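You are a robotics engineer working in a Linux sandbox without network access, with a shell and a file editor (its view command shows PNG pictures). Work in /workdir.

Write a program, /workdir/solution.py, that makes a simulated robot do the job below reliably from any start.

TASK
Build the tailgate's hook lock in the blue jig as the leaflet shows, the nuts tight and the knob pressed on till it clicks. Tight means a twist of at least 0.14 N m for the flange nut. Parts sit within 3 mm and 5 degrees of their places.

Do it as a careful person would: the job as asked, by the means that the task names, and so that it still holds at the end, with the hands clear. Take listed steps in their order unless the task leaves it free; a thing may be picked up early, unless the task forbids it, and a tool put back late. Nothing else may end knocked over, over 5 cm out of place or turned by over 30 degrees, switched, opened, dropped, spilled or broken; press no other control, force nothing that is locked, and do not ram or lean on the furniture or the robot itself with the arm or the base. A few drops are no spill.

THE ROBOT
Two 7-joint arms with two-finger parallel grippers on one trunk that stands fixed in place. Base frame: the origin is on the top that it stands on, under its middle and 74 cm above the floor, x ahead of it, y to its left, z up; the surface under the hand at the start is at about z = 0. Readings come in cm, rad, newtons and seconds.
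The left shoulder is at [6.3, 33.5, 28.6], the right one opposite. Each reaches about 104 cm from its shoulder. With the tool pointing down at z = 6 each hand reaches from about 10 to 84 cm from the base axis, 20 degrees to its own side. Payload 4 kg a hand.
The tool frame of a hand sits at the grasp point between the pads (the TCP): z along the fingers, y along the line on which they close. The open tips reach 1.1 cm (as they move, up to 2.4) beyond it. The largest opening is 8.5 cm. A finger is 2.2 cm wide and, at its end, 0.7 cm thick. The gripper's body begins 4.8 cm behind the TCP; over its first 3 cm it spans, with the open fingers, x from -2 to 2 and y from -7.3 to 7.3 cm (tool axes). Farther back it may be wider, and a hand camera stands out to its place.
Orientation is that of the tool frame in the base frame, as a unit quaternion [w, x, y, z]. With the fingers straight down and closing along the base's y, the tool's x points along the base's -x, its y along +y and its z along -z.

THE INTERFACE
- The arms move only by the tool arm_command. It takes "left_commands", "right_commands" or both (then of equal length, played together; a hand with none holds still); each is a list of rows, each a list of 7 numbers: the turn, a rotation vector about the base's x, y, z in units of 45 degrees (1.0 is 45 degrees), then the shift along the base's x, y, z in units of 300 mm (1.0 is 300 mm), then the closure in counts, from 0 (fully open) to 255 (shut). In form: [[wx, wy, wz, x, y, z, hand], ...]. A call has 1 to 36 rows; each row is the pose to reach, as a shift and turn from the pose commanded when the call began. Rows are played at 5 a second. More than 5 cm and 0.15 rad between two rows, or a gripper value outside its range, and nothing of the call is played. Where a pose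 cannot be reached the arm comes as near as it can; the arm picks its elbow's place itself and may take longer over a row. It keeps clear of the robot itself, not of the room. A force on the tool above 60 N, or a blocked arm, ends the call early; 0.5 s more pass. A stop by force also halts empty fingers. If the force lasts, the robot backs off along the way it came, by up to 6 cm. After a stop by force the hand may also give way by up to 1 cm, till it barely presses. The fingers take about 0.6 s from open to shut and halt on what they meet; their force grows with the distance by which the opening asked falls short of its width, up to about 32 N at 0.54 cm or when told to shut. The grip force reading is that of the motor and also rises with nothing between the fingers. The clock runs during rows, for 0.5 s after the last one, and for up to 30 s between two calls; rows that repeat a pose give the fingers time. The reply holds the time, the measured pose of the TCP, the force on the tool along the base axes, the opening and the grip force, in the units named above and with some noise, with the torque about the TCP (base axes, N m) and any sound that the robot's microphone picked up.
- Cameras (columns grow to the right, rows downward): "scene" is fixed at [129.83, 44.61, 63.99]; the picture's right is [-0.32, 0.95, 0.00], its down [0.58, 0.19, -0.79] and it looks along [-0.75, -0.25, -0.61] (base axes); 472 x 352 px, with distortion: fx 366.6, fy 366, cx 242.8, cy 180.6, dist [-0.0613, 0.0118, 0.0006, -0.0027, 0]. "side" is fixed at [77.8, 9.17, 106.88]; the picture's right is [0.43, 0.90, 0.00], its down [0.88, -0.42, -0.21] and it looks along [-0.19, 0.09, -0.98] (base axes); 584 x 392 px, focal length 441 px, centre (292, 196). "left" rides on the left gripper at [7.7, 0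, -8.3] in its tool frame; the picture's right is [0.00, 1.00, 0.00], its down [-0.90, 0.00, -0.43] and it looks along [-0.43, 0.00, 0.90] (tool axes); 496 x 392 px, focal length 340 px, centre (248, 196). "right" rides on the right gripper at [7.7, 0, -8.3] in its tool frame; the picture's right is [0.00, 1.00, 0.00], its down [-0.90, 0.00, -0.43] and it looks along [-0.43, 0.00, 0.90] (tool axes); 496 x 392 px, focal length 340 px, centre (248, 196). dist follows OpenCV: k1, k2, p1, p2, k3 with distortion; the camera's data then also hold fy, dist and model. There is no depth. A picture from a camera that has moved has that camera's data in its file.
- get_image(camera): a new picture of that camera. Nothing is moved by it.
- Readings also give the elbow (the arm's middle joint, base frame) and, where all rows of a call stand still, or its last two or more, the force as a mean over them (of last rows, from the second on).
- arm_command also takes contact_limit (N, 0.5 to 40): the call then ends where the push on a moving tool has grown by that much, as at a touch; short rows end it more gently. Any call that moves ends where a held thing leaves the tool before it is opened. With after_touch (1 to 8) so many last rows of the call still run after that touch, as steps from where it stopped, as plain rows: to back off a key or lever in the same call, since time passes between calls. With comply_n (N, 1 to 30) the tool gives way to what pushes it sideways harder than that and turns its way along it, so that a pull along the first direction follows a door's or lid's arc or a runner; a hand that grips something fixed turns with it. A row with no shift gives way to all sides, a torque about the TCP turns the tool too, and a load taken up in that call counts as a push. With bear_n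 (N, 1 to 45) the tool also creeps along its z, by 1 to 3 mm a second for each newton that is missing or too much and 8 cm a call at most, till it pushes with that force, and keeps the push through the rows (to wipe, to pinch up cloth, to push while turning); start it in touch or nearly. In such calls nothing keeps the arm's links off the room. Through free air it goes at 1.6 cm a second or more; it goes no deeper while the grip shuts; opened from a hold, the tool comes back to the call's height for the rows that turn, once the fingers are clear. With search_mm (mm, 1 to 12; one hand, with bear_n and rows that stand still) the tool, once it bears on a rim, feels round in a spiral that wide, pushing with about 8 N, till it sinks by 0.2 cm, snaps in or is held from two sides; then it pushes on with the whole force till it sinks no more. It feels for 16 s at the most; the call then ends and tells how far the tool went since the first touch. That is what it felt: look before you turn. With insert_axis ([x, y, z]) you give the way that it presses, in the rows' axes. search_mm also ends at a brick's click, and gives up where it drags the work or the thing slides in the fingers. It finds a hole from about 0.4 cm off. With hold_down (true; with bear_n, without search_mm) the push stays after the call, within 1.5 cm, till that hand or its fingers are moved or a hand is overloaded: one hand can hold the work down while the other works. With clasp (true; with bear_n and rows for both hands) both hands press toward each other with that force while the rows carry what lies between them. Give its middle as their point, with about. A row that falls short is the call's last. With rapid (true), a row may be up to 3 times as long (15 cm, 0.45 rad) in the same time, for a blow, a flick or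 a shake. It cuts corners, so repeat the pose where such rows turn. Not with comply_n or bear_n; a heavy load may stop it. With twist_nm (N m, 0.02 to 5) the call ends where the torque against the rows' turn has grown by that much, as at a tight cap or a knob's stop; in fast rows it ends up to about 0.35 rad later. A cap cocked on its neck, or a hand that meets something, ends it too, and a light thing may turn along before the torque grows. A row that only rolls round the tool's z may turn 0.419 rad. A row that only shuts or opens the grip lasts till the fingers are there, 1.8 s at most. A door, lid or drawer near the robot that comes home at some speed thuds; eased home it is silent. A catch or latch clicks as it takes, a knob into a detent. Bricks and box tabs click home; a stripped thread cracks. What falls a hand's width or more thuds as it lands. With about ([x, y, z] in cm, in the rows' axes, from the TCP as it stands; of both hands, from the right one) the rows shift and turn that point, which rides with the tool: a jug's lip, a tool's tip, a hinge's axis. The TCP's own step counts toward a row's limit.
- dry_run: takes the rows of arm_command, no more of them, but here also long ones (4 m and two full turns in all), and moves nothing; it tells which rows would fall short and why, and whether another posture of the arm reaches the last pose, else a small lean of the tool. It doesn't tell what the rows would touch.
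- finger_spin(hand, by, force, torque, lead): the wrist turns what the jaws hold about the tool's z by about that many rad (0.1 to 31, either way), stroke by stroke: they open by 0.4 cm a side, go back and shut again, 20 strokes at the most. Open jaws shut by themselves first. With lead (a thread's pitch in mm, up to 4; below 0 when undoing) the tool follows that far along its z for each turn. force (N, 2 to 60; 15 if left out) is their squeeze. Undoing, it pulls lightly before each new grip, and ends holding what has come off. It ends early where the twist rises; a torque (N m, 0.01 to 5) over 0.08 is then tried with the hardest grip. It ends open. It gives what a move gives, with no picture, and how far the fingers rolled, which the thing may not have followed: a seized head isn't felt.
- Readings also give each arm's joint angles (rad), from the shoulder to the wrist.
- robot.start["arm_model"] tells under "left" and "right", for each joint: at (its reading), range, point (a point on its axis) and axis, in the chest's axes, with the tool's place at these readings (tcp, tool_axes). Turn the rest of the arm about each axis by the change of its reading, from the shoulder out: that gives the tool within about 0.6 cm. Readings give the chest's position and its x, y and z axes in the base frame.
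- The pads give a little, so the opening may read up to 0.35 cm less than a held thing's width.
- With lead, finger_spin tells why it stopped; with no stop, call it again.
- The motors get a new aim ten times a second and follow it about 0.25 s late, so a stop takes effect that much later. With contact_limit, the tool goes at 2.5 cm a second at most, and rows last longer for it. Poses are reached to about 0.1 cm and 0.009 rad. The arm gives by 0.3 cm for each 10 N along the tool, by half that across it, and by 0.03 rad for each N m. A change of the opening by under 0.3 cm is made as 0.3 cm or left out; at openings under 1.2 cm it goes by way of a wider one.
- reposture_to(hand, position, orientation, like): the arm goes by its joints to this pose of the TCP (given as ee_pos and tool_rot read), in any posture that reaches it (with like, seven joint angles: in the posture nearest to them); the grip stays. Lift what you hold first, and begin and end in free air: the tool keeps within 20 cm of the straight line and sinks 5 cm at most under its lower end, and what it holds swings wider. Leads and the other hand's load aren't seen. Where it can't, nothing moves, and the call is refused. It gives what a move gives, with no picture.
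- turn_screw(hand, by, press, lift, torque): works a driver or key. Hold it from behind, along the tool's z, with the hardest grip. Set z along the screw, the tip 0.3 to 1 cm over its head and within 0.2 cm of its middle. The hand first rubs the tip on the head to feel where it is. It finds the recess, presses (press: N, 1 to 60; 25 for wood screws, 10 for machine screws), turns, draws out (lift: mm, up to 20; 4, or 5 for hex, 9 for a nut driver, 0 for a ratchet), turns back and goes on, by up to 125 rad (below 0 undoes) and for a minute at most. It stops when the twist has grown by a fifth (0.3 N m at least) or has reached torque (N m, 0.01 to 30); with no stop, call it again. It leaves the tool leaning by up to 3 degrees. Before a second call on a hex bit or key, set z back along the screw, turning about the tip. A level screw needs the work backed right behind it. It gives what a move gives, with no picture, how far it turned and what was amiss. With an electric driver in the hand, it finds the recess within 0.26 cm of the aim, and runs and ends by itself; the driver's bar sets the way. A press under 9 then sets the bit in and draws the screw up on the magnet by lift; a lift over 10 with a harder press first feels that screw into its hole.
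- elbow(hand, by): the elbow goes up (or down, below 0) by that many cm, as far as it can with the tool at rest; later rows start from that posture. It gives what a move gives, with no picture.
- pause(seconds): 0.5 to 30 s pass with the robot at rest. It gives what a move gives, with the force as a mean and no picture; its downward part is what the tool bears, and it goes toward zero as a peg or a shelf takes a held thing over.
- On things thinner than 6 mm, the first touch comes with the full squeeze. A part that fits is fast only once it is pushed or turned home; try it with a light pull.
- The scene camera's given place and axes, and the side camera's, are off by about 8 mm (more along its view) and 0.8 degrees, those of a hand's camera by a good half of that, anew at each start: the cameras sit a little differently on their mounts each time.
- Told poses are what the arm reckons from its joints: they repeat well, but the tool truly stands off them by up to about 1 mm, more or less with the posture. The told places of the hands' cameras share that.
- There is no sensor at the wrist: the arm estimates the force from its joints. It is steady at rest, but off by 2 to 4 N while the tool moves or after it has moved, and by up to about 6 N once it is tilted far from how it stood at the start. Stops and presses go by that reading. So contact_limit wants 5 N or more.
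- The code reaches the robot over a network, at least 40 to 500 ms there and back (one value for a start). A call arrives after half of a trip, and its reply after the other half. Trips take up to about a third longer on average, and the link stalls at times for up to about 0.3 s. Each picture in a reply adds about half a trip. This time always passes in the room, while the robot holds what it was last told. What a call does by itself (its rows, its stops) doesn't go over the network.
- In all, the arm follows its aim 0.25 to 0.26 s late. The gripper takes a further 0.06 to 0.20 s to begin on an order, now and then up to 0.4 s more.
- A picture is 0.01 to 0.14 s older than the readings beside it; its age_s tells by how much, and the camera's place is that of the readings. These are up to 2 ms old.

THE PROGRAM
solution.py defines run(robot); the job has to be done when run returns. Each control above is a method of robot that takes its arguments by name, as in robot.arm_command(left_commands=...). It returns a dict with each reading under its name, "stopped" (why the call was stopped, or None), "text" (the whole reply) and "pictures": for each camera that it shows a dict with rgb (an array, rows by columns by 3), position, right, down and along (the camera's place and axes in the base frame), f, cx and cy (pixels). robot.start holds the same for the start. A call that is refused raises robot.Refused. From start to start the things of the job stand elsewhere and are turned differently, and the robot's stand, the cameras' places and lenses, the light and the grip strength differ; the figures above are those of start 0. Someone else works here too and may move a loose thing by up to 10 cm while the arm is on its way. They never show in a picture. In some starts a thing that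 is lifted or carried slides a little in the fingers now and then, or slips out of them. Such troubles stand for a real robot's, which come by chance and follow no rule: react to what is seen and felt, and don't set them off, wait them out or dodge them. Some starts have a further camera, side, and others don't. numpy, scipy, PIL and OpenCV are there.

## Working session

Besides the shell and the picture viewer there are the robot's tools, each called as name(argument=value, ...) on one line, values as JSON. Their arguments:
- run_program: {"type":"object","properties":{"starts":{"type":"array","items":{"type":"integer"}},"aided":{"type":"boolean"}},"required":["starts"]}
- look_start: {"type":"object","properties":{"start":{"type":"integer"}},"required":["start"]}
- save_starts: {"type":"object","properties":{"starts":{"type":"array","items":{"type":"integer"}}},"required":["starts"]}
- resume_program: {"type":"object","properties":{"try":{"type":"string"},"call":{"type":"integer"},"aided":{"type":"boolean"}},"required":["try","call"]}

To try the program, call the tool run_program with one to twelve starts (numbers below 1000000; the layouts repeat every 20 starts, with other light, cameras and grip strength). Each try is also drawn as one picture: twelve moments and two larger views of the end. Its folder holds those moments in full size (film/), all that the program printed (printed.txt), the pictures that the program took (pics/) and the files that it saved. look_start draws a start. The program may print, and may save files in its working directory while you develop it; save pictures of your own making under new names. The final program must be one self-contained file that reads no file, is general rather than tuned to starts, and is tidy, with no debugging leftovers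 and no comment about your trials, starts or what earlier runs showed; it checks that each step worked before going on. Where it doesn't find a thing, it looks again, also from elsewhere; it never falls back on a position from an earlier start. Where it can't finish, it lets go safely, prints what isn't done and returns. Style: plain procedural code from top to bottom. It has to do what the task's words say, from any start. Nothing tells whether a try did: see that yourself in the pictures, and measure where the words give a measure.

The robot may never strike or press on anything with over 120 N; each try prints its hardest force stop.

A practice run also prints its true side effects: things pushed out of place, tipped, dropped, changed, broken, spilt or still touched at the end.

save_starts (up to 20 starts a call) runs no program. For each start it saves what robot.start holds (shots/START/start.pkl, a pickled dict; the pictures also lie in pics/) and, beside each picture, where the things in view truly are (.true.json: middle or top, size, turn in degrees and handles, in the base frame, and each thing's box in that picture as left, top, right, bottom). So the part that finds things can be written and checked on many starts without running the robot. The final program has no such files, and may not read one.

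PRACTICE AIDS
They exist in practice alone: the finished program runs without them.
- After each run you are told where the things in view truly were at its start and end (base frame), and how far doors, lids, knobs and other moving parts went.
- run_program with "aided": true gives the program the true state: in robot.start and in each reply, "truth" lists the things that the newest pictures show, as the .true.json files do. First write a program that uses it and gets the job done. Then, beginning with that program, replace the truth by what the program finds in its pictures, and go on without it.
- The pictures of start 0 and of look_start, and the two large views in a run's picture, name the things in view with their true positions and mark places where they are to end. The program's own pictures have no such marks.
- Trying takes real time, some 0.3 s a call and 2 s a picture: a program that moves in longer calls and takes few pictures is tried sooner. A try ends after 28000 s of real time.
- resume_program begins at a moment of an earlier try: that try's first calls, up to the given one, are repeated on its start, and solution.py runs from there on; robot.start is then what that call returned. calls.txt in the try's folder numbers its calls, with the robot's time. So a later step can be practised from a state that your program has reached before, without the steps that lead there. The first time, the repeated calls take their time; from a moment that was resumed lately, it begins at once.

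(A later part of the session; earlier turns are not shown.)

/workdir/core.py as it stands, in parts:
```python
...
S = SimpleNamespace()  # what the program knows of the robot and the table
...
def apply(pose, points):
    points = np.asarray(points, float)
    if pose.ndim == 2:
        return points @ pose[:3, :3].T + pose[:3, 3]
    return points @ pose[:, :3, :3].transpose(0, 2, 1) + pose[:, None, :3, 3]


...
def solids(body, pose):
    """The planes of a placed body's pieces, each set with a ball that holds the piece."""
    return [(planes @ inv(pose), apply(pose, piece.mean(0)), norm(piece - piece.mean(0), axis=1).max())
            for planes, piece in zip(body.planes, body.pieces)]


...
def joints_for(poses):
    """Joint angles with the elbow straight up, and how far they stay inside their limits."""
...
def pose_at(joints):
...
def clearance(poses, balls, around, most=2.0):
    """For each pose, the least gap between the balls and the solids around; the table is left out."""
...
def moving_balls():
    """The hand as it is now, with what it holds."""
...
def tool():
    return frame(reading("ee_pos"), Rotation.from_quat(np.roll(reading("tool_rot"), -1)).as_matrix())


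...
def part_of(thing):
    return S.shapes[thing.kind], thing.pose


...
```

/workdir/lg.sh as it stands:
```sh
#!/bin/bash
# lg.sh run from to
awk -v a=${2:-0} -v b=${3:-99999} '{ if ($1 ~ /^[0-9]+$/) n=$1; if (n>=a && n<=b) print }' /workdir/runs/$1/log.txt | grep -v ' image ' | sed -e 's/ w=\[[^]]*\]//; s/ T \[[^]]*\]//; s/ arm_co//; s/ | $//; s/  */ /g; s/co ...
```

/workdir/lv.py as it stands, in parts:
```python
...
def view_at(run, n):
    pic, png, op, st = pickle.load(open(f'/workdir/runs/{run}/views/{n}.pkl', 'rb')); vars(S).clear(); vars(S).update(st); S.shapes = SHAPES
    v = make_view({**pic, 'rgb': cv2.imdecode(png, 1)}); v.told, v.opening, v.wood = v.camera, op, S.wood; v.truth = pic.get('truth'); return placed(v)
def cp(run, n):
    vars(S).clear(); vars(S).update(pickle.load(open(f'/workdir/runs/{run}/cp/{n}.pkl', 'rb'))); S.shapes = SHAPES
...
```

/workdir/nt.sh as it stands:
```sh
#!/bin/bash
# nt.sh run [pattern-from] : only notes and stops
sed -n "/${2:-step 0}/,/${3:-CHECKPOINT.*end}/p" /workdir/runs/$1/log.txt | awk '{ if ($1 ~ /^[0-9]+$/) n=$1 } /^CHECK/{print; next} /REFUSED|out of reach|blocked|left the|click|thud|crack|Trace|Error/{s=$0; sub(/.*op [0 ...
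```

```bash
cd /workdir && awk '{ if ($1 ~ /^[0-9]+$/) n=$1; if ((n>=579 && n<=585) || (n>=666 && n<=671)) print }' runs/022_start1/log.txt | sed -e 's/ T \[[^]]*\]//; s/  */ /g; s/it found no way there; nothing moved//' | cut -c1-250; ./nt.sh 022_start1 "step 16" | cut -c1-170 | tail -22
```

```text
579 t=1058.4 arm_co 7r d=[-0.018 0.012 4.033] w=[-0.002 -0.001 -0.001] g=254 -> [76.49, -7.72, 7.12] F [-0.1, -0.4, -4.1] op 0.28 21.3 | 
580 image right
 # grip cover plate 0.956 [-0.002 -0.01 -0.063 -0.005 0.003 0.001] 0.28
581 t=1064.9 arm_co 3r d=[0.021 0.028 8.999] w=[0.003 0.002 0. ] g=254 -> [76.3, -7.73, 15.89] F [2.0, -1.3, -4.3] op 0.28 21.9 | 
581 reposture_to REFUSED  [32.43 3.386 16.126] [ 1.026 0.531 0. 1.653 0.141 1.034 -2.153] [0.346, 1.201, -0.016, 0.283, 0.026, 1.524, -0.098]
581 reposture_to REFUSED  [56.319 5.509 16.804] [ 0.686 0.866 -0.008 0.968 0.084 1.279 -1.126] [0.346, 1.201, -0.016, 0.283, 0.026, 1.524, -0.098]
581 reposture_to REFUSED  [67.42 0.556 16.521] [ 0.516 1.034 -0.012 0.625 0.055 1.402 -0.612] [0.346, 1.201, -0.016, 0.283, 0.026, 1.524, -0.098]
581 reposture_to REFUSED  [72.209 -3.262 16.227] [ 0.431 1.117 -0.014 0.454 0.04 1.463 -0.355] [0.346, 1.201, -0.016, 0.283, 0.026, 1.524, -0.098]
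582 t=1072.6 arm_co 1r d=[0. 0. 0.236] w=[0. 0. 0.] g=254 -> [76.48, -7.68, 16.36] F [-0.1, -2.1, -4.9] op 0.28 21.8 | 
582 reposture_to REFUSED  [26.43 3.386 16.126] [ 1.142 0.477 0. 1.75 0.133 1.004 -2.269] [0.346, 1.204, -0.016, 0.258, 0.026, 1.538, -0.098]
582 reposture_to REFUSED  [53.26 7.866 17.279] [ 0.744 0.84 -0.008 1.004 0.08 1.271 -1.184] [0.346, 1.204, -0.016, 0.258, 0.026, 1.538, -0.098]
582 reposture_to REFUSED  [66.259 2.304 17.109] [ 0.545 1.022 -0.012 0.631 0.053 1.404 -0.641] [0.346, 1.204, -0.016, 0.258, 0.026, 1.538, -0.098]
582 reposture_to REFUSED  [71.834 -2.242 16.835] [ 0.446 1.113 -0.014 0.445 0.039 1.471 -0.369] [0.346, 1.204, -0.016, 0.258, 0.026, 1.538, -0.098]
582 reposture_to REFUSED  [30.663 -4.782 6.126] [ 0.92 0.604 0. 1.965 0.129 0.691 -2.598] [0.346, 1.204, -0.016, 0.258, 0.026, 1.538, -0.098]
582 reposture_to REFUSED  [56.875 2.192 10.175] [ 0.633 0.904 -0.008 1.112 0.077 1.115 -1.348] [0.346, 1.204, -0.016, 0.258, 0.026, 1.538, -0.098]
582 reposture_to REFUSED  [68.195 -0.97 13.266] [ 0.49 1.054 -0.012 0.685 0.052 1.326 -0.723] [0.346, 1.204, -0.016, 0.258, 0.026, 1.538, -0.098]
582 reposture_to REFUSED  [72.802 -3.982 14.874] [ 0.418 1.129 -0.014 0.471 0.039 1.432 -0.41 ] [0.346, 1.204, -0.016, 0.258, 0.026, 1.538, -0.098]
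583 t=1082.2 repost -> [74.77, -5.79, 15.59] F [0.4, 0.6, -3.4] op 0.28 21.6 | 
583 reposture_to REFUSED  [72.802 -3.982 14.874] [ 0.418 1.129 -0.014 0.471 0.039 1.432 -0.41 ] [0.382, 1.168, -0.003, 0.365, 0.021, 1.484, -0.253]
584 t=1095.7 repost -> [42.76, 1.63, 6.05] F [1.5, -1.2, -4.4] op 0.4 23.0 | 
585 image right
 # grip cover plate 0.248 [ 0.274 0.027 -0.125 0.036 -0.518 0.094] 0.4
666 t=1405.2 repost -> [61.94, -20.46, 8.86] F [2.7, -0.4, -2.1] op 8.43 0.0 | 
667 t=1406.3 arm_co 2r d=[-0.025 -0.041 -3.038] w=[0.001 0.001 0.001] g=1 -> [61.9, -20.52, 5.79] F [2.1, -0.9, -0.2] op 8.43 0.1 | 
668 image right
669 t=1408.5 arm_co 4r d=[-0.011 -0.013 9.978] w=[-0. 0. -0.001] g=1 -> [61.86, -20.52, 15.76] F [1.8, -2.8, -0.6] op 8.43 0.1 | 
669 reposture_to REFUSED  [ 58.376 -13. 15.79 ] [0.441 0.872 0. 1.018 0.139 1.456 0.576] [-0.143, 1.21, -0.017, 0.682, -0.728, 1.866, 2.236]
670 t=1412.0 repost -> [58.22, -15.8, 12.93] F [0.2, -0.7, -0.3] op 8.43 0.0 | 
670 reposture_to REFUSED  [ 58.376 -13. 15.79 ] [0.441 0.872 0. 1.018 0.139 1.456 0.576] [0.148, 1.038, 0.0, 0.853, -0.3, 1.658, 1.41]
671 t=1414.3 repost -> [57.82, -14.63, 13.57] F [1.1, 0.4, -2.1] op 8.43 0.0 | 
671 reposture_to REFUSED  [ 58.376 -13. 15.79 ] [0.441 0.872 0. 1.018 0.139 1.456 0.576] [0.286, 0.958, -0.017, 0.932, -0.07, 1.56, 0.984]
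847 plan nut 1.012 True [ 54.133 -15.768 7.753] 0.0
849 still 0.955
852 grip nut 0.903 [ 0.008 -0. -0. -0. -0.001 0. ] 1.67
854 grip nut 0.668 [-0.002 -0.021 -0.01 -0. 0. -0. ] 1.71
855 !  stopped in row 4: the held thing left the tool | 
855 SLIPPED nut [ 52.48 -14.536 10.25 ]
869 closer nut 0.888 [ 45.308 -14.591 6.171] [(np.float64(0.94), array([ 45.347, -14.528, 5.507]), array([-0., -0., 1.])), (np.float64(0.7), array([ 45.322, -14.506, 6.45
874 review nut 0.93 [ 45.349 -14.537 5.517] True
874 plan nut 1.234 True [ 45.349 -14.537 8.36 ] 0.0
876 still 0.772
879 grip nut 0.862 [ 0.047 -0.003 0. -0. -0. 0. ] 1.67
880 !  stopped in row 7: the held thing left the tool | 
880 SLIPPED nut [ 45.416 -14.428 9.577]
894 closer nut 0.807 [ 44.666 -14.461 6.266] [(np.float64(0.84), array([ 44.643, -14.457, 5.556]), array([0.062, 0.02 , 0.998])), (np.float64(0.6), array([ 44.638, -14.51
899 review nut 0.904 [ 44.676 -14.472 5.596] True
899 plan nut 2.076 True [ 44.761 -14.341 8.885] 0.274
901 still 0.832
904 grip nut 0.855 [ 0.014 -0.014 0. 0. -0. -0. ] 1.67
906 grip nut 0.572 [ 0.002 0.036 -0.551 -0. -0. 0. ] 1.67
907 !  stopped: the held thing left the tool | 
907 SLIPPED nut [ 45.275 -14.351 9.872]
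CHECKPOINT 908 end
```

```bash
cd /workdir && ./nt.sh 022_start9 "step 17" | cut -c1-200 | tail -32;  ./nt.sh 022_start4 "step 17" | cut -c1-170 | head -40
```

```text
CHECKPOINT 475 step 17 safety pin
482 review safety pin 0.983 [30.166 25.522 0.444] True
482 plan safety pin 0.578 False [25.52 24.872 2.943] -14.12
484 still 0.579
487 grip safety pin 0.768 [-0.04 0.01 -0.135 -0.001 -0.015 0.002] 2.2
489 grip safety pin 0.893 [ 0.012 -0.014 -0.019 -0.003 -0.002 0.004] 2.2
491 grip safety pin 0.836 [ 0.003 0.011 -0.011 -0.001 -0.003 -0.004] 2.2
493 down 0.065 [32. 3. 0.247]
499 review safety pin 0.977 [32.023 3.018 0.331] True
499 plan safety pin 2.04 True [27.302 5.889 2.901] -9.308
501 still 0.867
504 grip safety pin 0.868 [ 0. 0.025 0.073 0. -0.012 -0. ] 2.17
506 grip safety pin 0.796 [-0.006 -0.01 0.014 -0.001 -0.001 -0.003] 2.17
507 ! 507 reposture_to REFUSED it found no way there; nothing moved [41.029 15.458 27.97 ] [ 1.319  0.407  0.     2.439  1.478  1.284 -2.832] [0.71, 0.019, 
510 !   | left hand out of reach, approached as far as the arm can: row 3 (row 3: joint 7 at its end (1 is at the shoulder); short by 2.4 cm and 0.0 rad)
CHECKPOINT 510 end
CHECKPOINT 545 step 17 safety pin
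552 review safety pin 1.025 [36.477 18.398 0.414] True
552 plan safety pin 1.514 True [35.058 23.381 3.027] -1.169
554 still 0.946
557 grip safety pin 0.932 [-0.022 0.021 0.034 -0. -0.007 0.004] 2.16
559 grip safety pin 0.92 [ 0.004 0.01 0.002 -0. 0. 0.002] 2.16
560 !  stopped in row 4: the held thing left the tool | 
560 SLIPPED safety pin [36.478 18.386 15.042]
CHECKPOINT 652 end
```

```bash
cd /workdir && cat > t3.py <<'E'
exec(open('lv.py').read().split("if __name__")[0])
cp('022_start9',510); print(S.reply['left_joint angles'], joints_for(tool()), S.reply['left_elbow'])
cp('022_start8',[int(f.split('/')[-1][:-4]) for f in sorted(glob.glob('runs/022_start8/cp/*'))][-1]); 
cp('022_start8',525); print(S.reply['left_joint angles'], joints_for(tool()), S.reply['left_elbow'])
v=view_at('022_start1',580); print(S.leaflet.pose, apply(S.leaflet.pose,S.shapes['leaflet'].corners)[::2], S.reply['left_ee_pos'], S.reply['left_elbow'])
for q in ([0.431,1.117,-0.014,0.454,0.04,1.463,-0.355],[0.418,1.129,-0.014,0.471,0.039,1.432,-0.41],[0.382,1.168,-0.003,0.365,0.021,1.484,-0.253],[0.686,0.866,-0.008,0.968,0.084,1.279,-1.126],[1.026,0.531,0.,1.653,0.141,1.034,-2.153]):
    T=pose_at(np.array(q)); print(clearance(T[None],moving_balls(),solids(*part_of(S.leaflet)),20), T[:3,3])
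v=view_at('022_start1',668)
for q in ([0.441,0.872,0.,1.018,0.139,1.456,0.576],[0.286,0.958,-0.017,0.932,-0.07,1.56,0.984]):
    T=pose_at(np.array(q)); print(clearance(T[None],moving_balls(),solids(*part_of(S.leaflet)),20), T[:3,3])
E
ls runs/022_start8/cp | sort -n | tail -1; python t3.py; ls runs/022_start1/film
```

```text
524.pkl
[1.51, 0.602, 0.258, 2.484, 1.56, 1.126, -3.063] (array([ 1.321,  0.596,  0.   ,  2.477,  1.547,  1.273, -3.067]), np.float64(-0.14703630326392503)) [8.02, 9.11, 63.22]
00_0s.png
01_54s.png
02_110s.png
03_170s.png
04_274s.png
05_438s.png
06_669s.png
07_884s.png
08_1096s.png
09_1325s.png
10_1710s.png
11_2070s.pngTraceback (most recent call last):
  File "/workdir/t3.py", line 4, in <module>
    cp('022_start8',525); print(S.reply['left_joint angles'], joints_for(tool()), S.reply['left_elbow'])
    ~~^^^^^^^^^^^^^^^^^^
  File "<string>", line 6, in cp
FileNotFoundError: [Errno 2] No such file or directory: '/workdir/runs/022_start8/cp/525.pkl'
```

```bash
cd /workdir && sed -i "s/cp('022_start8',525)/cp('022_start8',524)/" t3.py && python t3.py; ./lg.sh 022_start9 505 511 220
```

```text
[1.51, 0.602, 0.258, 2.484, 1.56, 1.126, -3.063] (array([ 1.321,  0.596,  0.   ,  2.477,  1.547,  1.273, -3.067]), np.float64(-0.14703630326392503)) [8.02, 9.11, 63.22]
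[1.388, 0.599, 0.093, 2.468, 1.543, 1.216, -3.058] (array([ 1.322,  0.6  ,  0.   ,  2.467,  1.538,  1.269, -3.061]), np.float64(-0.14133596155229267)) [10.88, 9.82, 63.29]
[[ 0.991  0.133  0.    55.65 ]
 [-0.133  0.991  0.     4.517]
 [ 0.     0.     1.     0.003]
 [ 0.     0.     0.     1.   ]] [[34.836  7.308  0.303]
 [36.764 21.68  28.303]
 [76.464  1.725  0.303]
 [78.391 16.096 28.303]] [54.27, 0.87, 41.66] [31.5, 16.81, 57.9]
[9] [72.206 -3.25  16.253]
[9] [72.813 -3.964 14.892]
[11] [74.831 -5.914 15.548]
[3] [56.323  5.498 16.805]
[5] [32.415  3.379 16.124]
[14] [ 58.343 -13.005  15.753]
[16] [ 57.82  -14.728  13.527]
505 t=1298.7 7r d=[-0.011 0.02 4.021] g=254 -> [27.31, 5.94, 6.97] F [-0.4, -1.1, 0.4] op 2.17 41.0 
 # grip safety pin 0.796 [-0.006 -0.01 0.014 -0.001 -0.001 -0.003] 2.17
507 t=1301.3 8r d=[ 0.021 0.007 21.021] g=254 -> [27.28, 5.92, 27.99] F [0.5, 0.1, 2.1] op 2.17 40.9 
507 reposture_to REFUSED it found no way there; nothing moved [41.029 15.458 27.97 ] [ 1.319 0.407 0. 2.439 1.478 1.284 -2.832] [0.71, 0.019, -0.229, 1.948, 0.051, 1.018, 2.714]
508 t=1310.1 repost -> [33.59, 20.3, 22.9] F [1.7, 1.6, 0.4] op 2.17 40.5 
509 t=1319.0 repost -> [41.02, 15.46, 27.95] F [2.6, 4.6, 0.5] op 2.17 40.4 
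510 t=1320.5 5r d=[ 0.009 -0.002 -12.511] g=254 -> [41.01, 15.44, 22.92] F [1.2, 3.7, 2.0] op 2.17 40.8 | left hand out of reach, approached as far as the arm can: row 3 (row 3: joint 7 at its end (1 is at the shoulder);
CHECKPOINT 510 end
```

View /workdir/runs/022_start1/film/08_1096s.png

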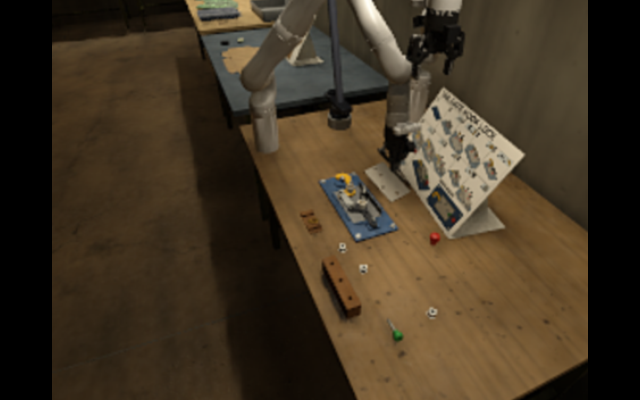

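```bash
cd /workdir && ls && wc -l src/*.py && cat src/a_base.py src/b_parts.py
```

```text
D.pkl
build.py
cal.pkl
cal0.py
cal2.pkl
core.py
dev.py
e.py
ed.py
geo.py
jig.pkl
lg.sh
lib0.py
lv.py
mont.py
nt.sh
o1.txt
o2.txt
pics
resume.txt
runs
shapes_dev.py
shots
solution.py
src
src_021
start0
sv.py
t.py
t2.py
t3.py
tints.pkl
tune.py
v
vis0.py
x_exp.py
x_run.py
x_survey.py
  162 src/a_base.py
   69 src/b_parts.py
  126 src/c_see.py
  235 src/d_arm.py
  256 src/e_look.py
  269 src/f_find.py
  179 src/g_grasp.py
  207 src/h_handle.py
  196 src/i_build.py
   33 src/r_run.py
 1732 total
"""Builds the tailgate's hook lock in the blue jig, step by step as the leaflet shows.

The arm on the jig's side does the work, guided by its hand camera. Lengths are in cm, angles in
rad, and a pose is a 4 x 4 matrix.
"""
from types import SimpleNamespace

import cv2
import numpy as np
from scipy import fft, ndimage
from scipy.spatial import ConvexHull
from scipy.spatial.transform import Rotation

S = SimpleNamespace()  # what the program knows of the robot and the table
UP = np.array([0.0, 0.0, 1.0])
inv = np.linalg.inv
norm = np.linalg.norm


class Slipped(Exception):
    """The held part has left the fingers."""


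# ---------------------------------------------------------------- Geometry

def rot(vector):
    return Rotation.from_rotvec(vector).as_matrix()


def turn_of(matrix):
    return Rotation.from_matrix(matrix).as_rotvec()


def about(axis, angle):
    """Rotation about x, y or z (0, 1 or 2); an array of angles gives an array of rotations."""
    cross, angle = np.cross(np.eye(3), np.eye(3)[axis]), np.asarray(angle, float)[..., None, None]
    return np.eye(3) + np.sin(angle) * cross + (1 - np.cos(angle)) * (cross @ cross)


def frame(place=(0, 0, 0), turn=np.eye(3)):
    pose = np.zeros(np.broadcast_shapes(np.shape(place)[:-1], np.shape(turn)[:-2]) + (4, 4))
    pose[..., :3, :3], pose[..., :3, 3], pose[..., 3, 3] = turn, place, 1
    return pose


def flat(x, y, z, yaw=0.0):
    return frame((x, y, z), about(2, yaw))


def raised(pose, height):
    return frame((0, 0, height)) @ pose


def apply(pose, points):
    points = np.asarray(points, float)
    if pose.ndim == 2:
        return points @ pose[:3, :3].T + pose[:3, 3]
    return points @ pose[:, :3, :3].transpose(0, 2, 1) + pose[:, None, :3, 3]


def nudged(pose, step):
    """The pose shifted by step[:3] and turned about its own origin by step[3:]."""
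    return frame(pose[:3, 3] + step[:3], rot(step[3:]) @ pose[:3, :3])


def change(old, new):
    """The step that nudges the old pose into the new one."""
    return np.r_[new[:3, 3] - old[:3, 3], turn_of(new[:3, :3] @ old[:3, :3].T)]


def yaw_of(pose):
    return np.arctan2(pose[1, 0], pose[0, 0])


def unit(vectors):
    return vectors / (norm(vectors, axis=-1, keepdims=True) + 1e-12)


def wrap(angle):
    return (angle + np.pi) % (2 * np.pi) - np.pi


# ---------------------------------------------------------------- Shapes made of convex pieces

def ring(x, y, radius, z, count=32):
    angle = np.arange(count) * 2 * np.pi / count
    return np.c_[x + radius * np.cos(angle), y + radius * np.sin(angle), np.full(count, z)]


def lathe(profile, x=0.0, y=0.0, count=32):
    """A turned piece, from (radius, z) pairs."""
    return np.vstack([ring(x, y, radius, z, count) for radius, z in profile])


def slab(discs, low, high):
    """A flat piece stretched round (x, y, radius) discs."""
    return np.vstack([ring(x, y, radius, z) for x, y, radius in discs for z in (low, high)])


def box(x0, x1, y0, y1, z0, z1):
    return np.array([[x, y, z] for x in (x0, x1) for y in (y0, y1) for z in (z0, z1)], float)


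def planes_of(piece):
    """The planes that bound a convex piece; a box also gets some across its edges, to tell distances better."""
    planes = np.unique(ConvexHull(piece).equations.round(5), axis=0)
    if len(planes) > 6:
        return planes
    normals = unit(np.array([way for way in np.ndindex(3, 3, 3) if way.count(1) < 2]) - 1.0)
    return np.vstack([planes, np.c_[normals, -(piece @ normals.T).max(0)]])


def depth_in(planes, points):
    """How deep the points lie in a convex piece; below zero outside."""
    return -(points @ planes[:, :3].T + planes[:, 3]).max(1)


def hull_edges(piece, spacing):
    """Rows of (point, direction, one face's normal, the other's) along a piece's edges."""
    hull, rows = ConvexHull(piece), []
    for face, (corners, others) in enumerate(zip(hull.simplices, hull.neighbors)):
        for k, other in enumerate(others):
            first, second = hull.equations[[face, other], :3]
            if other < face or first @ second > 0.9999:
                continue
            a, b = piece[corners[k - 1]], piece[corners[k - 2]]
            count = max(1, round(norm(b - a) / spacing))
            for share in (np.arange(count) + 0.5) / count:
                rows.append([a + share * (b - a), unit(b - a), first, second])
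    return np.array(rows)


def hull_skin(piece, spacing):
    """Rows of (point, normal) spread over a piece's faces."""
    hull, random = ConvexHull(piece), np.random.default_rng(0)
    corners = piece[hull.simplices]
    area = norm(np.cross(corners[:, 1] - corners[:, 0], corners[:, 2] - corners[:, 0]), axis=1)
    face = random.choice(len(area), int(hull.area / spacing ** 2) + 1, p=area / area.sum())
    points = np.einsum("nk,nkd->nd", random.dirichlet([1, 1, 1], len(face)), corners[face])
    return np.stack([points, hull.equations[face, :3]], 1)


def shape(pieces, holes=(), spacing=0.2):
    """Edges and skin of a body made of convex pieces; holes are (x, y, radius, z of the rim)."""
    planes = [planes_of(piece) for piece in pieces]
    edges, skin = [], []
    for k, piece in enumerate(pieces):
        rim, face = hull_edges(piece, spacing), hull_skin(piece, 1.5 * spacing)
        for other in planes[:k] + planes[k + 1:]:
            for side, across in ((2, 3), (3, 2)):
                outside = rim[:, 0] + 0.03 * rim[:, side] - 0.005 * rim[:, across]
                rim = rim[(depth_in(other, outside) < 0) | (abs(rim[:, side, 2]) > 0.95)]
            face = face[depth_in(other, face[:, 0] + 0.03 * face[:, 1]) < 0]
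        edges.append(rim)
        skin.append(face)
    skin = np.vstack(skin)
    for x, y, radius, z in holes:
        out = ring(0, 0, 1, 0, max(16, int(2 * np.pi * radius / spacing)))
        edges.append(np.stack([out * radius + (x, y, z), np.cross(UP, out), 0 * out + (UP if z else -UP), -out], 1))
        skin = skin[norm(skin[:, 0, :2] - (x, y), axis=1) > radius]
    return SimpleNamespace(pieces=pieces, planes=planes, edges=np.vstack(edges), skin=skin,
                           corners=np.vstack(pieces))


# ---------------------------------------------------------------- The parts and their places

STUDS = [(-4.2, 0.0), (4.2, 0.0), (0.0, 2.6)]  # for the hook, the lever and the buffer
TAILS = [(-3.4, -3.2), (3.4, -3.2)]
PIN_HOLE = (7.3, 0.0)
NEST = flat(0, 0.15, 1.0)  # the back plate in the jig


def tube(outer, inner, height):
    return shape([lathe([(outer, 0), (outer, height)])], [(0, 0, inner, height), (0, 0, inner, 0)], 0.15)


def jig_shape():
    blocks = [box(x - 1.46, x + 1.46, y - 0.29, y + 0.29, 0.9, 1.5) for x in (-4.55, 5.5) for y in (-5.09, 5.09)]
    stops = [box(-7.73, -7.16, -3.39, -1.15, 0.9, 1.5), box(8.77, 9.34, -4.09, -2.15, 0.9, 1.5)]
    striker = [lathe([(2.7, 0.9), (2.7, 1.68)], -10.8, 0.15), lathe([(0.8, 1.4), (0.8, 3.1), (0.56, 3.6)], -10.8, 0.15)]
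    fork = [box(9.65, 13, -1.62, 1.92, 0.9, 1.68), box(9.73, 10.83, 1.35, 1.85, 1.4, 2.31),
            box(9.73, 10.83, -1.55, -1.05, 1.4, 2.31)]
    bolts = [lathe([(0.83, 0.9), (0.83, 1.23)], x, y) for x in (-13.73, 13.73) for y in (-5.56, 5.56)]
    return shape([box(-15, 15, -6.8, 6.8, 0, 1)] + blocks + stops + striker + fork + bolts, spacing=0.3)


def hook_shape():
    spine = [(0, 0), (-2.87, 1.25), (-6.7, 1.87), (-7.57, 1.64), (-8.27, 0.94), (-8.5, 0), (-8.27, -0.94)]
    arm = [slab([(*a, 0.98), (*b, 0.98)], 0, 1) for a, b in zip(spine, spine[1:])]
    return shape([slab([(0, 0, 1.71), (0.8, -3.2, 1.11)], 0, 1)] + arm, [(0, 0, 0.84, 1), (0.8, -3.2, 0.43, 1)])


def lever_shape():
    pieces = [slab([(0, 0, 1.71), (-0.8, -3.2, 1.11)], 0, 1), slab([(0, 0, 1), (8, 0, 1)], 0, 1),
              lathe([(0.5, 0.9), (0.5, 2.4), (0.38, 2.8)], 8, 0)]
    return shape(pieces, [(0, 0, 0.84, 1), (-0.8, -3.2, 0.43, 1), (3.1, 0, 0.45, 1)])


def back_shape():
    studs = [lathe([(0.49, 0.1), (0.49, 5.15), (0.39, 5.48)], x, y) for x, y in STUDS]
    return shape([box(-7, 8.61, -4.8, 4.49, 0, 0.25), box(-6.96, 8.56, 4.26, 4.5, 0, 2.56)] + studs,
                 [(*PIN_HOLE, 0.45, 0.25)], 0.25)


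def cover_shape():
    sheet = slab([(x, y, 0.65) for x in (-5.38, 7.98) for y in (-3.87, 3.27)], 0, 0.25)
    return shape([sheet, box(-2.5, 2.5, -4.78, -4.54, 0, 2.35)],
                 [(x, y, 0.53, 0.25) for x, y in STUDS] + [(*PIN_HOLE, 0.45, 0.25)], 0.25)


def make_shapes():
    return {
        "jig": jig_shape(),
        "leaflet": shape([np.array([[x, y + d, z] for x in (-21, 21) for y, z in ((0, 0.3), (14.5, 28.3)) for d in (0, 0.2)])], spacing=0.8),
        "pin block": shape([box(-8.1, 8.1, -1.8, 1.8, 0, 4.2)], spacing=0.4),
        "washer stand": shape([box(-5, 5, -2, 2, 0, 0.3)] + [box(x - 0.7, x + 0.7, -2, 2, 0.1, 1.2) for x in (-3, 3)], spacing=0.3),
        "back plate": back_shape(),
        "buffer": tube(1.09, 0.55, 3.3),
        "bush": tube(0.79, 0.53, 3.3),
        "washer": tube(1.48, 0.86, 0.4),
        "lever": lever_shape(),
        "hook": hook_shape(),
        "link bar": shape([slab([(-3.4, 0, 1.01), (3.4, 0, 1.01)], 0, 0.8)], [(x, 0, 0.43, 0.8) for x in (-3.4, 3.4)]),
        "link pin": shape([lathe([(0.79, 1.7), (0.79, 2.55), (0.7, 2.7)]), lathe([(0.28, 0), (0.39, 0.3), (0.39, 1.75)])], spacing=0.15),
        "collar": tube(1.25, 0.85, 1.8),
        "cover plate": cover_shape(),
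        "nut": shape([lathe([(1.08, 0), (1.08, 0.2)]), lathe([(0.98, 0.1), (0.98, 1.4)], count=6)], [(0, 0, 0.5, 1.4), (0, 0, 0.5, 0)], 0.15),
        "safety pin": shape([lathe([(0.24, 0), (0.38, 0.45), (0.38, 3.85)]), lathe([(0.7, 3.8), (0.7, 4.85)]),
                             lathe([(1.1, 4.8), (1.1, 5.6), (0.88, 5.8)])], spacing=0.15),
        "knob": shape([lathe([(0.87, 0), (0.87, 0.9)]), lathe([(0.87, 0.86), (1.39, 1.88), (1.5, 2.6), (1.2, 3.3)])], spacing=0.15),
    }
```

```bash
cd /workdir && cat src/c_see.py src/d_arm.py
```

```text
# ---------------------------------------------------------------- Matching shapes to pictures

def project(view, points):
    local = apply(inv(view.camera), points)
    return local[..., :2] / np.maximum(local[..., 2:], 0.1) * view.focal + view.centre


def in_picture(view, pixels, border=3):
    return ((pixels > border) & (pixels < np.array(view.image.shape[1::-1]) - 1 - border)).all(-1)


def sample(image, pixels):
    return cv2.remap(image, pixels.astype(np.float32), None, cv2.INTER_CUBIC,
                     borderMode=cv2.BORDER_REPLICATE)


def solids(body, pose):
    """The planes of a placed body's pieces, each set with a ball that holds the piece."""
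    return [(planes @ inv(pose), apply(pose, piece.mean(0)), norm(piece - piece.mean(0), axis=1).max())
            for planes, piece in zip(body.planes, body.pieces)]


def hidden(points, eye, blockers):
    """Which points a blocker hides from the eye."""
    covered, ray = np.zeros(len(points), bool), unit(points - eye)
    for planes, middle, radius in blockers:
        along = ray @ (middle - eye)
        near = np.flatnonzero(~covered & ((middle - eye) @ (middle - eye) - along ** 2 < radius ** 2))
        if len(near):
            here = points[near] @ planes[:, :3].T + planes[:, 3] + 0.015
            there = planes[:, :3] @ eye + planes[:, 3] + 0.015
            cut = here / np.where(here == there, 1e-9, here - there)
            covered[near] = (~((here > 0) & (there > 0)).any(1)
                             & (np.where(here > 0, cut, 0).max(1) < np.where(there > 0, cut, 1).min(1)))
    return covered


def visible(body, pose, view, rows, blockers):
    """Of rows that begin with a point and a direction on a body, those in view, in the base frame."""
    points, directions = apply(pose, rows[:, 0]), rows[:, 1] @ pose[:3, :3].T
    seen = in_picture(view, project(view, points))
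    seen[seen] = ~hidden(points[seen], view.camera[:3, 3], [*view.blockers, *solids(body, pose), *blockers])
    return points[seen], directions[seen]


def contour(body, eye):
    """The edges that show from an eye in the body's frame: its silhouette and its sharp creases."""
    points, _, first, second = body.edges.transpose(1, 0, 2)
    front, back = (((eye - points) * normal).sum(1) > 0 for normal in (first, second))
    return body.edges[(front != back) | (front & ((first * second).sum(1) < 0.8))]


def outline(body, pose, view, blockers=()):
    return visible(body, pose, view, contour(body, apply(inv(pose), view.camera[:3, 3])), blockers)


def contrast(step, level):
    """The strength of a colour step; a change of hue counts for more than one of shade."""
    shade = step.mean(-1, keepdims=True)
    return np.sqrt(shade[..., 0] ** 2 + 4 * ((step - shade) ** 2).mean(-1)) / (level + 20)


def seek_edges(view, points, directions, reach):
    """Seeks an edge within reach pixels across each point.

    Gives how far off it is, how a shift of the point changes that, and how clear the edge is.
    """
    if not len(points):
        return np.zeros(0), np.zeros((0, 3)), np.zeros(0)
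    pixels = project(view, points)
    along = unit(project(view, points + 0.01 * directions) - pixels)
    across = np.c_[-along[:, 1], along[:, 0]]
    steps = np.arange(-reach - 1.5, reach + 1.6, 0.5)
    lines = pixels[:, None] + steps[:, None] * across[:, None]
    profile = sum(sample(view.image, lines + k * along[:, None]) for k in (-1, 0, 1)) / 3
    strength = contrast(profile[:, 2:] - profile[:, :-2], profile.mean((1, 2))[:, None])
    peaks = (strength[:, 1:-1] >= strength[:, :-2]) & (strength[:, 1:-1] > strength[:, 2:])
    best = np.argmax(peaks * np.minimum(strength[:, 1:-1], 0.15) * np.exp(-(steps[2:-2] / reach) ** 2), 1)
    row = np.arange(len(points))
    before, peak, after = strength[row, best], strength[row, best + 1], strength[row, best + 2]
    offset = steps[2:-2][best] + 0.25 * (before - after) / np.minimum(before - 2 * peak + after, -1e-9)
    found = peaks[row, best] & (peak > 0.025)
    local = apply(inv(view.camera), points)
    slope = np.c_[across, -(across * local[:, :2]).sum(1) / local[:, 2]] * view.focal / local[:, 2:]
    return found * offset, slope @ view.camera[:3, :3].T, found * np.minimum(peak / 0.08, 1)


def solve(slopes, offsets, weights, reach, slack, drift):
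    """The step that best explains the offsets, leaves outliers out and keeps the drift in its slack."""
    step, stiffness = np.zeros(len(slack)), 1 / np.square(slack)
    for scale in np.geomspace(reach, max(0.45, reach / 6), 8):
        pull = slopes.T * weights / (1 + ((offsets - slopes @ step) / scale) ** 2)
        step = np.linalg.solve(pull @ slopes + np.diag(stiffness), pull @ offsets - stiffness * drift)
    return step


def fit(parts, views, pivot, slack, blockers=(), reaches=(4, 3, 2, 1.5)):
    """The motion that brings the outlines of parts, as (body, pose), onto the edges in the views.

    The slack tells how freely they may shift along the pivot's axes and turn about them.
    """
    step, motion = np.zeros(6), np.eye(4)
    for reach in reaches:
        found, moved = [], [(body, motion @ pose) for body, pose in parts]
        each_other = [solid for part in moved for solid in solids(*part)] if len(parts) > 1 else []
        for view in views:
            outlines = [outline(*part, view, [*blockers, *each_other]) for part in moved]
            points, directions = (np.vstack(column) for column in zip(*outlines))
            offset, slope, weight = seek_edges(view, points, directions, reach)
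            slope = slope @ pivot[:3, :3]
            found.append(np.c_[slope, np.cross(apply(inv(pivot), points) - step[:3], slope), offset, weight])
        found = np.vstack(found)
        step += solve(found[:, :6], found[:, 6], found[:, 7], reach, slack, step)
        motion = pivot @ frame(step[:3], rot(step[3:])) @ inv(pivot)
    return motion


def support(body, pose, views, blockers=()):
    """The share of a body's outline that lies on edges in the views."""
    hits = [np.zeros(1)]
    for view in views:
        offset, _, weight = seek_edges(view, *outline(body, pose, view, blockers), 2)
        hits.append(np.minimum(1, 1.5 * weight) * (abs(offset) < 1.1))
    return np.concatenate(hits).mean()


# ---------------------------------------------------------------- The arm and the hand

UPPER_ARM, FOREARM, WRIST = 42.08, 31.43, 30.95
LOWEST = np.array([-1.7, -2.2, -3.05, 0.04, -3.05, -2.0, -2.92])  # the joints' ranges, as far as they are used
HIGHEST = np.array([1.7, 2.2, 3.05, 2.53, 3.05, 2.0, 2.92])
HALF_TURN = np.diag([-1.0, -1.0, 1.0])
MOUNT = frame((7.7, 0, -8.35), about(2, np.pi / 2) @ about(0, np.radians(-25.5)))  # the hand camera
OPEN = 8.5


def shoulder():
    return np.array([6.0, 33.0 * S.side, 28.57])


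def joints_for(poses):
    """Joint angles with the elbow straight up, and how far they stay inside their limits."""
    arm = poses[..., :3, 3] - WRIST * poses[..., :3, 2] - shoulder()
    span, swing = norm(arm, axis=-1), np.arctan2(arm[..., 1], arm[..., 0])
    bend = np.arccos(np.clip((span ** 2 - UPPER_ARM ** 2 - FOREARM ** 2) / (2 * UPPER_ARM * FOREARM), -1, 1))
    pitch = np.arccos(arm[..., 2] / span) - np.arctan2(FOREARM * np.sin(bend), UPPER_ARM + FOREARM * np.cos(bend))
    rest = about(1, -pitch - bend) @ about(2, -swing) @ poses[..., :3, :3] @ HALF_TURN
    roll = np.arctan(rest[..., 1, 2] / (rest[..., 0, 2] + 1e-12))
    rest = about(2, -roll) @ rest
    nod, spin = np.arctan2(rest[..., 0, 2], rest[..., 2, 2]), np.arctan2(rest[..., 1, 0], rest[..., 1, 1])
    joints = np.stack([-S.side * swing, pitch, 0 * pitch, bend, S.side * roll, nod, S.side * spin], -1)
    margin = np.minimum(joints - LOWEST, HIGHEST - joints) * (1, 1, 1, 3, 1, 1, 1)
    return joints, np.minimum(margin.min(-1), (UPPER_ARM + FOREARM - 0.6 - span) / 6)


def pose_at(joints):
    turn = about(2, -S.side * joints[..., 0]) @ about(1, joints[..., 1])
    place = shoulder() + UPPER_ARM * turn[..., 2]
    turn = turn @ about(2, S.side * joints[..., 2]) @ about(1, joints[..., 3])
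    place = place + FOREARM * turn[..., 2]
    turn = turn @ about(2, S.side * joints[..., 4]) @ about(1, joints[..., 5]) @ about(2, S.side * joints[..., 6])
    return frame(place + WRIST * turn[..., 2], turn @ HALF_TURN)


def shoulder_load(poses, weight):
    """The moment in N m that the shoulder bears with a weight in N in the hand; it lifts about 33.5."""
    joints = joints_for(poses)[0]
    outward = unit((poses[..., :3, 3] - WRIST * poses[..., :3, 2] - shoulder()) * (1, 1, 0))
    upper, fore = np.sin(joints[..., 1]), np.sin(joints[..., 1] + joints[..., 3])
    hand = (poses[..., :3, 2] * outward).sum(-1)
    return 20.1 * upper + 9.5 * fore + 3.04 * hand + weight * (UPPER_ARM * upper + FOREARM * fore + WRIST * hand) / 100


def attitude(yaw, lean):
    """The tool pointing down with its camera towards yaw; a lean lifts the camera's side."""
    return about(2, yaw) @ about(1, -np.asarray(lean)) @ np.diag([1.0, -1.0, -1.0])


def tip_at(opening):
    """How far the finger tips reach beyond the TCP."""
    return np.sqrt(5.75 ** 2 - (opening / 2 - 0.57) ** 2) - 3.3


def finger_solids(opening):
    """The fingers as they block the hand camera's view, in the tool frame."""
    tip, y = tip_at(opening), opening / 2
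    finger = [box(-1.2, 1.2, y - 0.06, y + 0.8, tip - 3.8, tip + 0.1), box(-1.05, 1.05, y + 0.1, y + 1.5, tip - 4, tip - 0.5),
              np.vstack([box(-1.5, 1.5, y, y + 1.7, tip - 5, tip - 3.6), box(-1.7, 1.7, y, y + 3.2, tip - 5.6, tip - 4.3),
                         box(-2, 2, 0.6, 7.3, -9.5, -7.6)])]
    pieces = [piece * (1, side, 1) for piece in finger for side in (1, -1)]
    return SimpleNamespace(pieces=pieces, planes=[planes_of(piece) for piece in pieces])


def hand_balls(opening):
    """The hand as rows of (x, y, z, radius) in the tool frame."""
    tip, y = tip_at(opening), opening / 2
    balls = [(x, y + out, tip - back, 0) for x in np.linspace(-1.1, 1.1, 5) for out in (0, 0.7) for back in (0, 0.7, 1.5, 2.5, 3.5)]
    balls += [(x, y + 1.35, tip - back, 0) for x in (-0.9, 0, 0.9) for back in (0.65, 1.5, 2.5, 3.5)]
    knuckle = np.array([y + 2.3, tip - 5.2])
    links = [*np.linspace((y + 0.9, tip - 4.5), knuckle, 3), *np.linspace(knuckle, (y / 3 + 5.2, -8.4), 4)[1:]]
    balls += [(x, *link, 0.95) for x in (-0.8, 0.8) for link in links]
    balls += [(x, across, -6.2, 1.4) for x in (-0.8, 0.8) for across in (0.7, 2.1)]
    balls += [(5.5, 3.2, -16.3, 2.8)]
    balls = np.array(balls)
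    body = [(0, 0, -z, 4.6) for z in (11, 14, 18, 22, 26)] + [(0, 0, -WRIST, 5.5)]
    return np.vstack([balls, balls * (1, -1, 1, 1), body, [(8.3, 0, -10.4, 2.4), (5, 0, -11.5, 1.5), (-4.5, 0, -10.7, 2.9), (5.5, 0, -16.3, 2.8)]])


def own_solids():
    """The robot's mast and pedestals, and the room that the resting arm takes."""
    pieces = [lathe([(5.5, 0), (5.5, 8)]), box(-10, 8.6, -3.6, 3.6, 7.5, 13), lathe([(3, 0), (3, 90)], count=12),
              lathe([(5, 0), (5, 36)], 6, 33 * S.side, 16), box(-20, 70, -60, -21, 0, 90) * (1, S.side, 1)]
    return solids(SimpleNamespace(pieces=pieces, planes=[planes_of(piece) for piece in pieces]), np.eye(4))


def obstacles(*but):
    """Solids of all that stands about, but for the given things."""
    return S.own + [solid for thing in S.things if not any(thing is other for other in (S.held, *but))
                    for solid in solids(S.shapes[thing.kind], thing.pose)]


def clearance(poses, balls, around, most=2.0):
    """For each pose, the least gap between the balls and the solids around; the table is left out."""
    points = apply(poses, balls[:, :3])
    gaps, radii = np.full(points.shape[:2], most), np.broadcast_to(balls[:, 3], points.shape[:2])
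    low, high = points.min(0) - balls[:, 3:], points.max(0) + balls[:, 3:]
    for planes, middle, radius in around:
        which = np.flatnonzero(norm(np.clip(middle, low, high) - middle, axis=1) < radius + most)
        if len(which):
            pose, ball = np.nonzero(norm(points[:, which] - middle, axis=2) < radius + most + balls[which, 3])
            near = (pose, which[ball])
            gaps[near] = np.minimum(gaps[near], -depth_in(planes, points[near]) - radii[near])
    return gaps.min(1)


def lowest(poses, balls):
    return (poses[:, 2, :3] @ balls[:, :3].T + poses[:, 2, 3:] - balls[:, 3]).min(1)


def moving_balls():
    """The hand as it is now, with what it holds."""
    balls = hand_balls(opening())
    if S.held is None:
        return balls
    points = apply(S.grip, S.shapes[S.held.kind].edges[::4, 0])
    return np.vstack([balls, np.c_[points, np.zeros(len(points))]])


def free_room(poses):
    """The gap from the hand and its load to anything, the table included."""
    balls = moving_balls()
    return np.minimum(clearance(poses, balls, obstacles()), lowest(poses, balls) - S.table)


# ---------------------------------------------------------------- Moving

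def reading(name):
    return np.array(S.reply[f"{S.hand}_{name}"], float)


def tool():
    return frame(reading("ee_pos"), Rotation.from_quat(np.roll(reading("tool_rot"), -1)).as_matrix())


def opening():
    return float(np.clip(reading("opening"), 0, OPEN))


def counts(width):
    return int(np.clip(round((8.55 - width) / 0.0337), 0, 255))


def take(reply):
    """Keeps the reply to a move; tells whether the move ran to its end."""
    S.reply = reply
    S.aim = tool()
    S.clicked |= "click" in reply["text"]
    if S.held is not None and (opening() < 0.3 * S.width or "left the tool" in (reply["stopped"] or "")):
        raise Slipped
    return not reply["stopped"]


def play(steps, **options):
    """Plays rows, each a shift and a turn from the present aim; tells whether the tool got to their end."""
    rows = [[*map(float, step[3:] / (np.pi / 4)), *map(float, step[:3] / 30), S.closure] for step in steps]
    aim = nudged(S.aim, steps[-1])
    try:
        ran = take(S.robot.arm_command(**{f"{S.hand}_commands": rows}, **options))
    except S.robot.Refused:
        return False
    if not ran or "bear_n" in options:
        return ran
    error = change(aim, tool())
    if norm(error[:3]) < 0.3 and norm(error[3:]) < 0.03:
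        S.aim = nudged(aim, 0.3 * error)  # the joints move in steps, so the tool scatters round its aim
    return norm(error[:3]) < 1 and norm(error[3:]) < 0.1


def glide(goal, stride=3.0, **options):
    """Moves the tool in a straight line, by at most stride a row; tells whether it got there."""
    while True:
        step = change(S.aim, goal)
        rows = int(max(norm(step[:3]) / stride, norm(step[3:]) / 0.12)) + 1
        if not play([step * k / rows for k in range(1, min(rows, 36) + 1)], **options):
            return False
        if rows <= 36:
            return True


def set_fingers(width):
    if counts(width) != S.closure:
        S.closure = counts(width)
        play(np.zeros((2, 6)))


def swing(joints):
    """Goes by the joints to a posture, in halves where the whole way is refused."""
    now, goal = reading("joint angles"), pose_at(joints)
    try:
        return take(S.robot.reposture_to(
            hand=S.hand, position=goal[:3, 3].tolist(), like=np.clip(joints, LOWEST, HIGHEST).tolist(),
            orientation=np.roll(Rotation.from_matrix(goal[:3, :3]).as_quat(), 1).tolist()))
    except S.robot.Refused:
        return abs(joints - now).max() > 0.3 and swing((now + joints) / 2) and swing(joints)


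def route(start, now, goal):
    """The lowest clear way to a pose: up, across by the joints, and down. Gives its corners, or None."""
    needed = min(1.2, *(free_room(np.array([start, goal])) - 0.1))
    for height in min(start[2, 3], goal[2, 3]) + np.array([0, 3, 6, 10, 15, 21, 28]):
        ends = np.array([raised(pose, max(0, height - pose[2, 3])) for pose in (start, goal)])
        (first, last), margin = joints_for(ends)
        if margin[1] < 0 or margin[0] < min(0, joints_for(start)[1]) - 0.05:
            continue
        first = now + wrap(first - joints_for(start)[0])
        across = free_room(pose_at(np.linspace(first, last, 25)))
        upright = np.vstack([np.linspace(pose, end, 8) for pose, end in zip((start, goal), ends)])
        if across[3:-3].min() > 1 and across.min() > needed - 0.3 and free_room(upright).min() > min(needed, 0.2) - 0.2:
            return ends
    return None


def travel(goal, detour=True):
    """Takes the tool to a pose without touching anything; tells whether it got there."""
    start, now = tool(), reading("joint angles")
    step = change(start, goal)
    shift, turn = norm(step[:3]), norm(step[3:])
    alike = abs(joints_for(goal)[0] - now).max() < 1.4 and abs(now[2]) < 0.3
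    if (shift < 8 and turn < 0.45) or (shift < 14 and turn < 1.3 and alike):
        line = np.array([nudged(start, share * step) for share in np.linspace(0, 1, 12)])
        room = free_room(line)
        if room.min() > min(1.0, room[0] - 0.1, room[-1] - 0.1) and joints_for(line)[1].min() > 0:
            return glide(goal)
    ends = route(start, now, goal)
    if ends is None:
        return detour and travel(S.home, False) and travel(goal, False)
    if ends[0][2, 3] > start[2, 3] + 0.1 and not glide(ends[0]):
        return False
    return swing(joints_for(ends[1])[0]) and (ends[1][2, 3] < goal[2, 3] + 0.1 or glide(goal))
```

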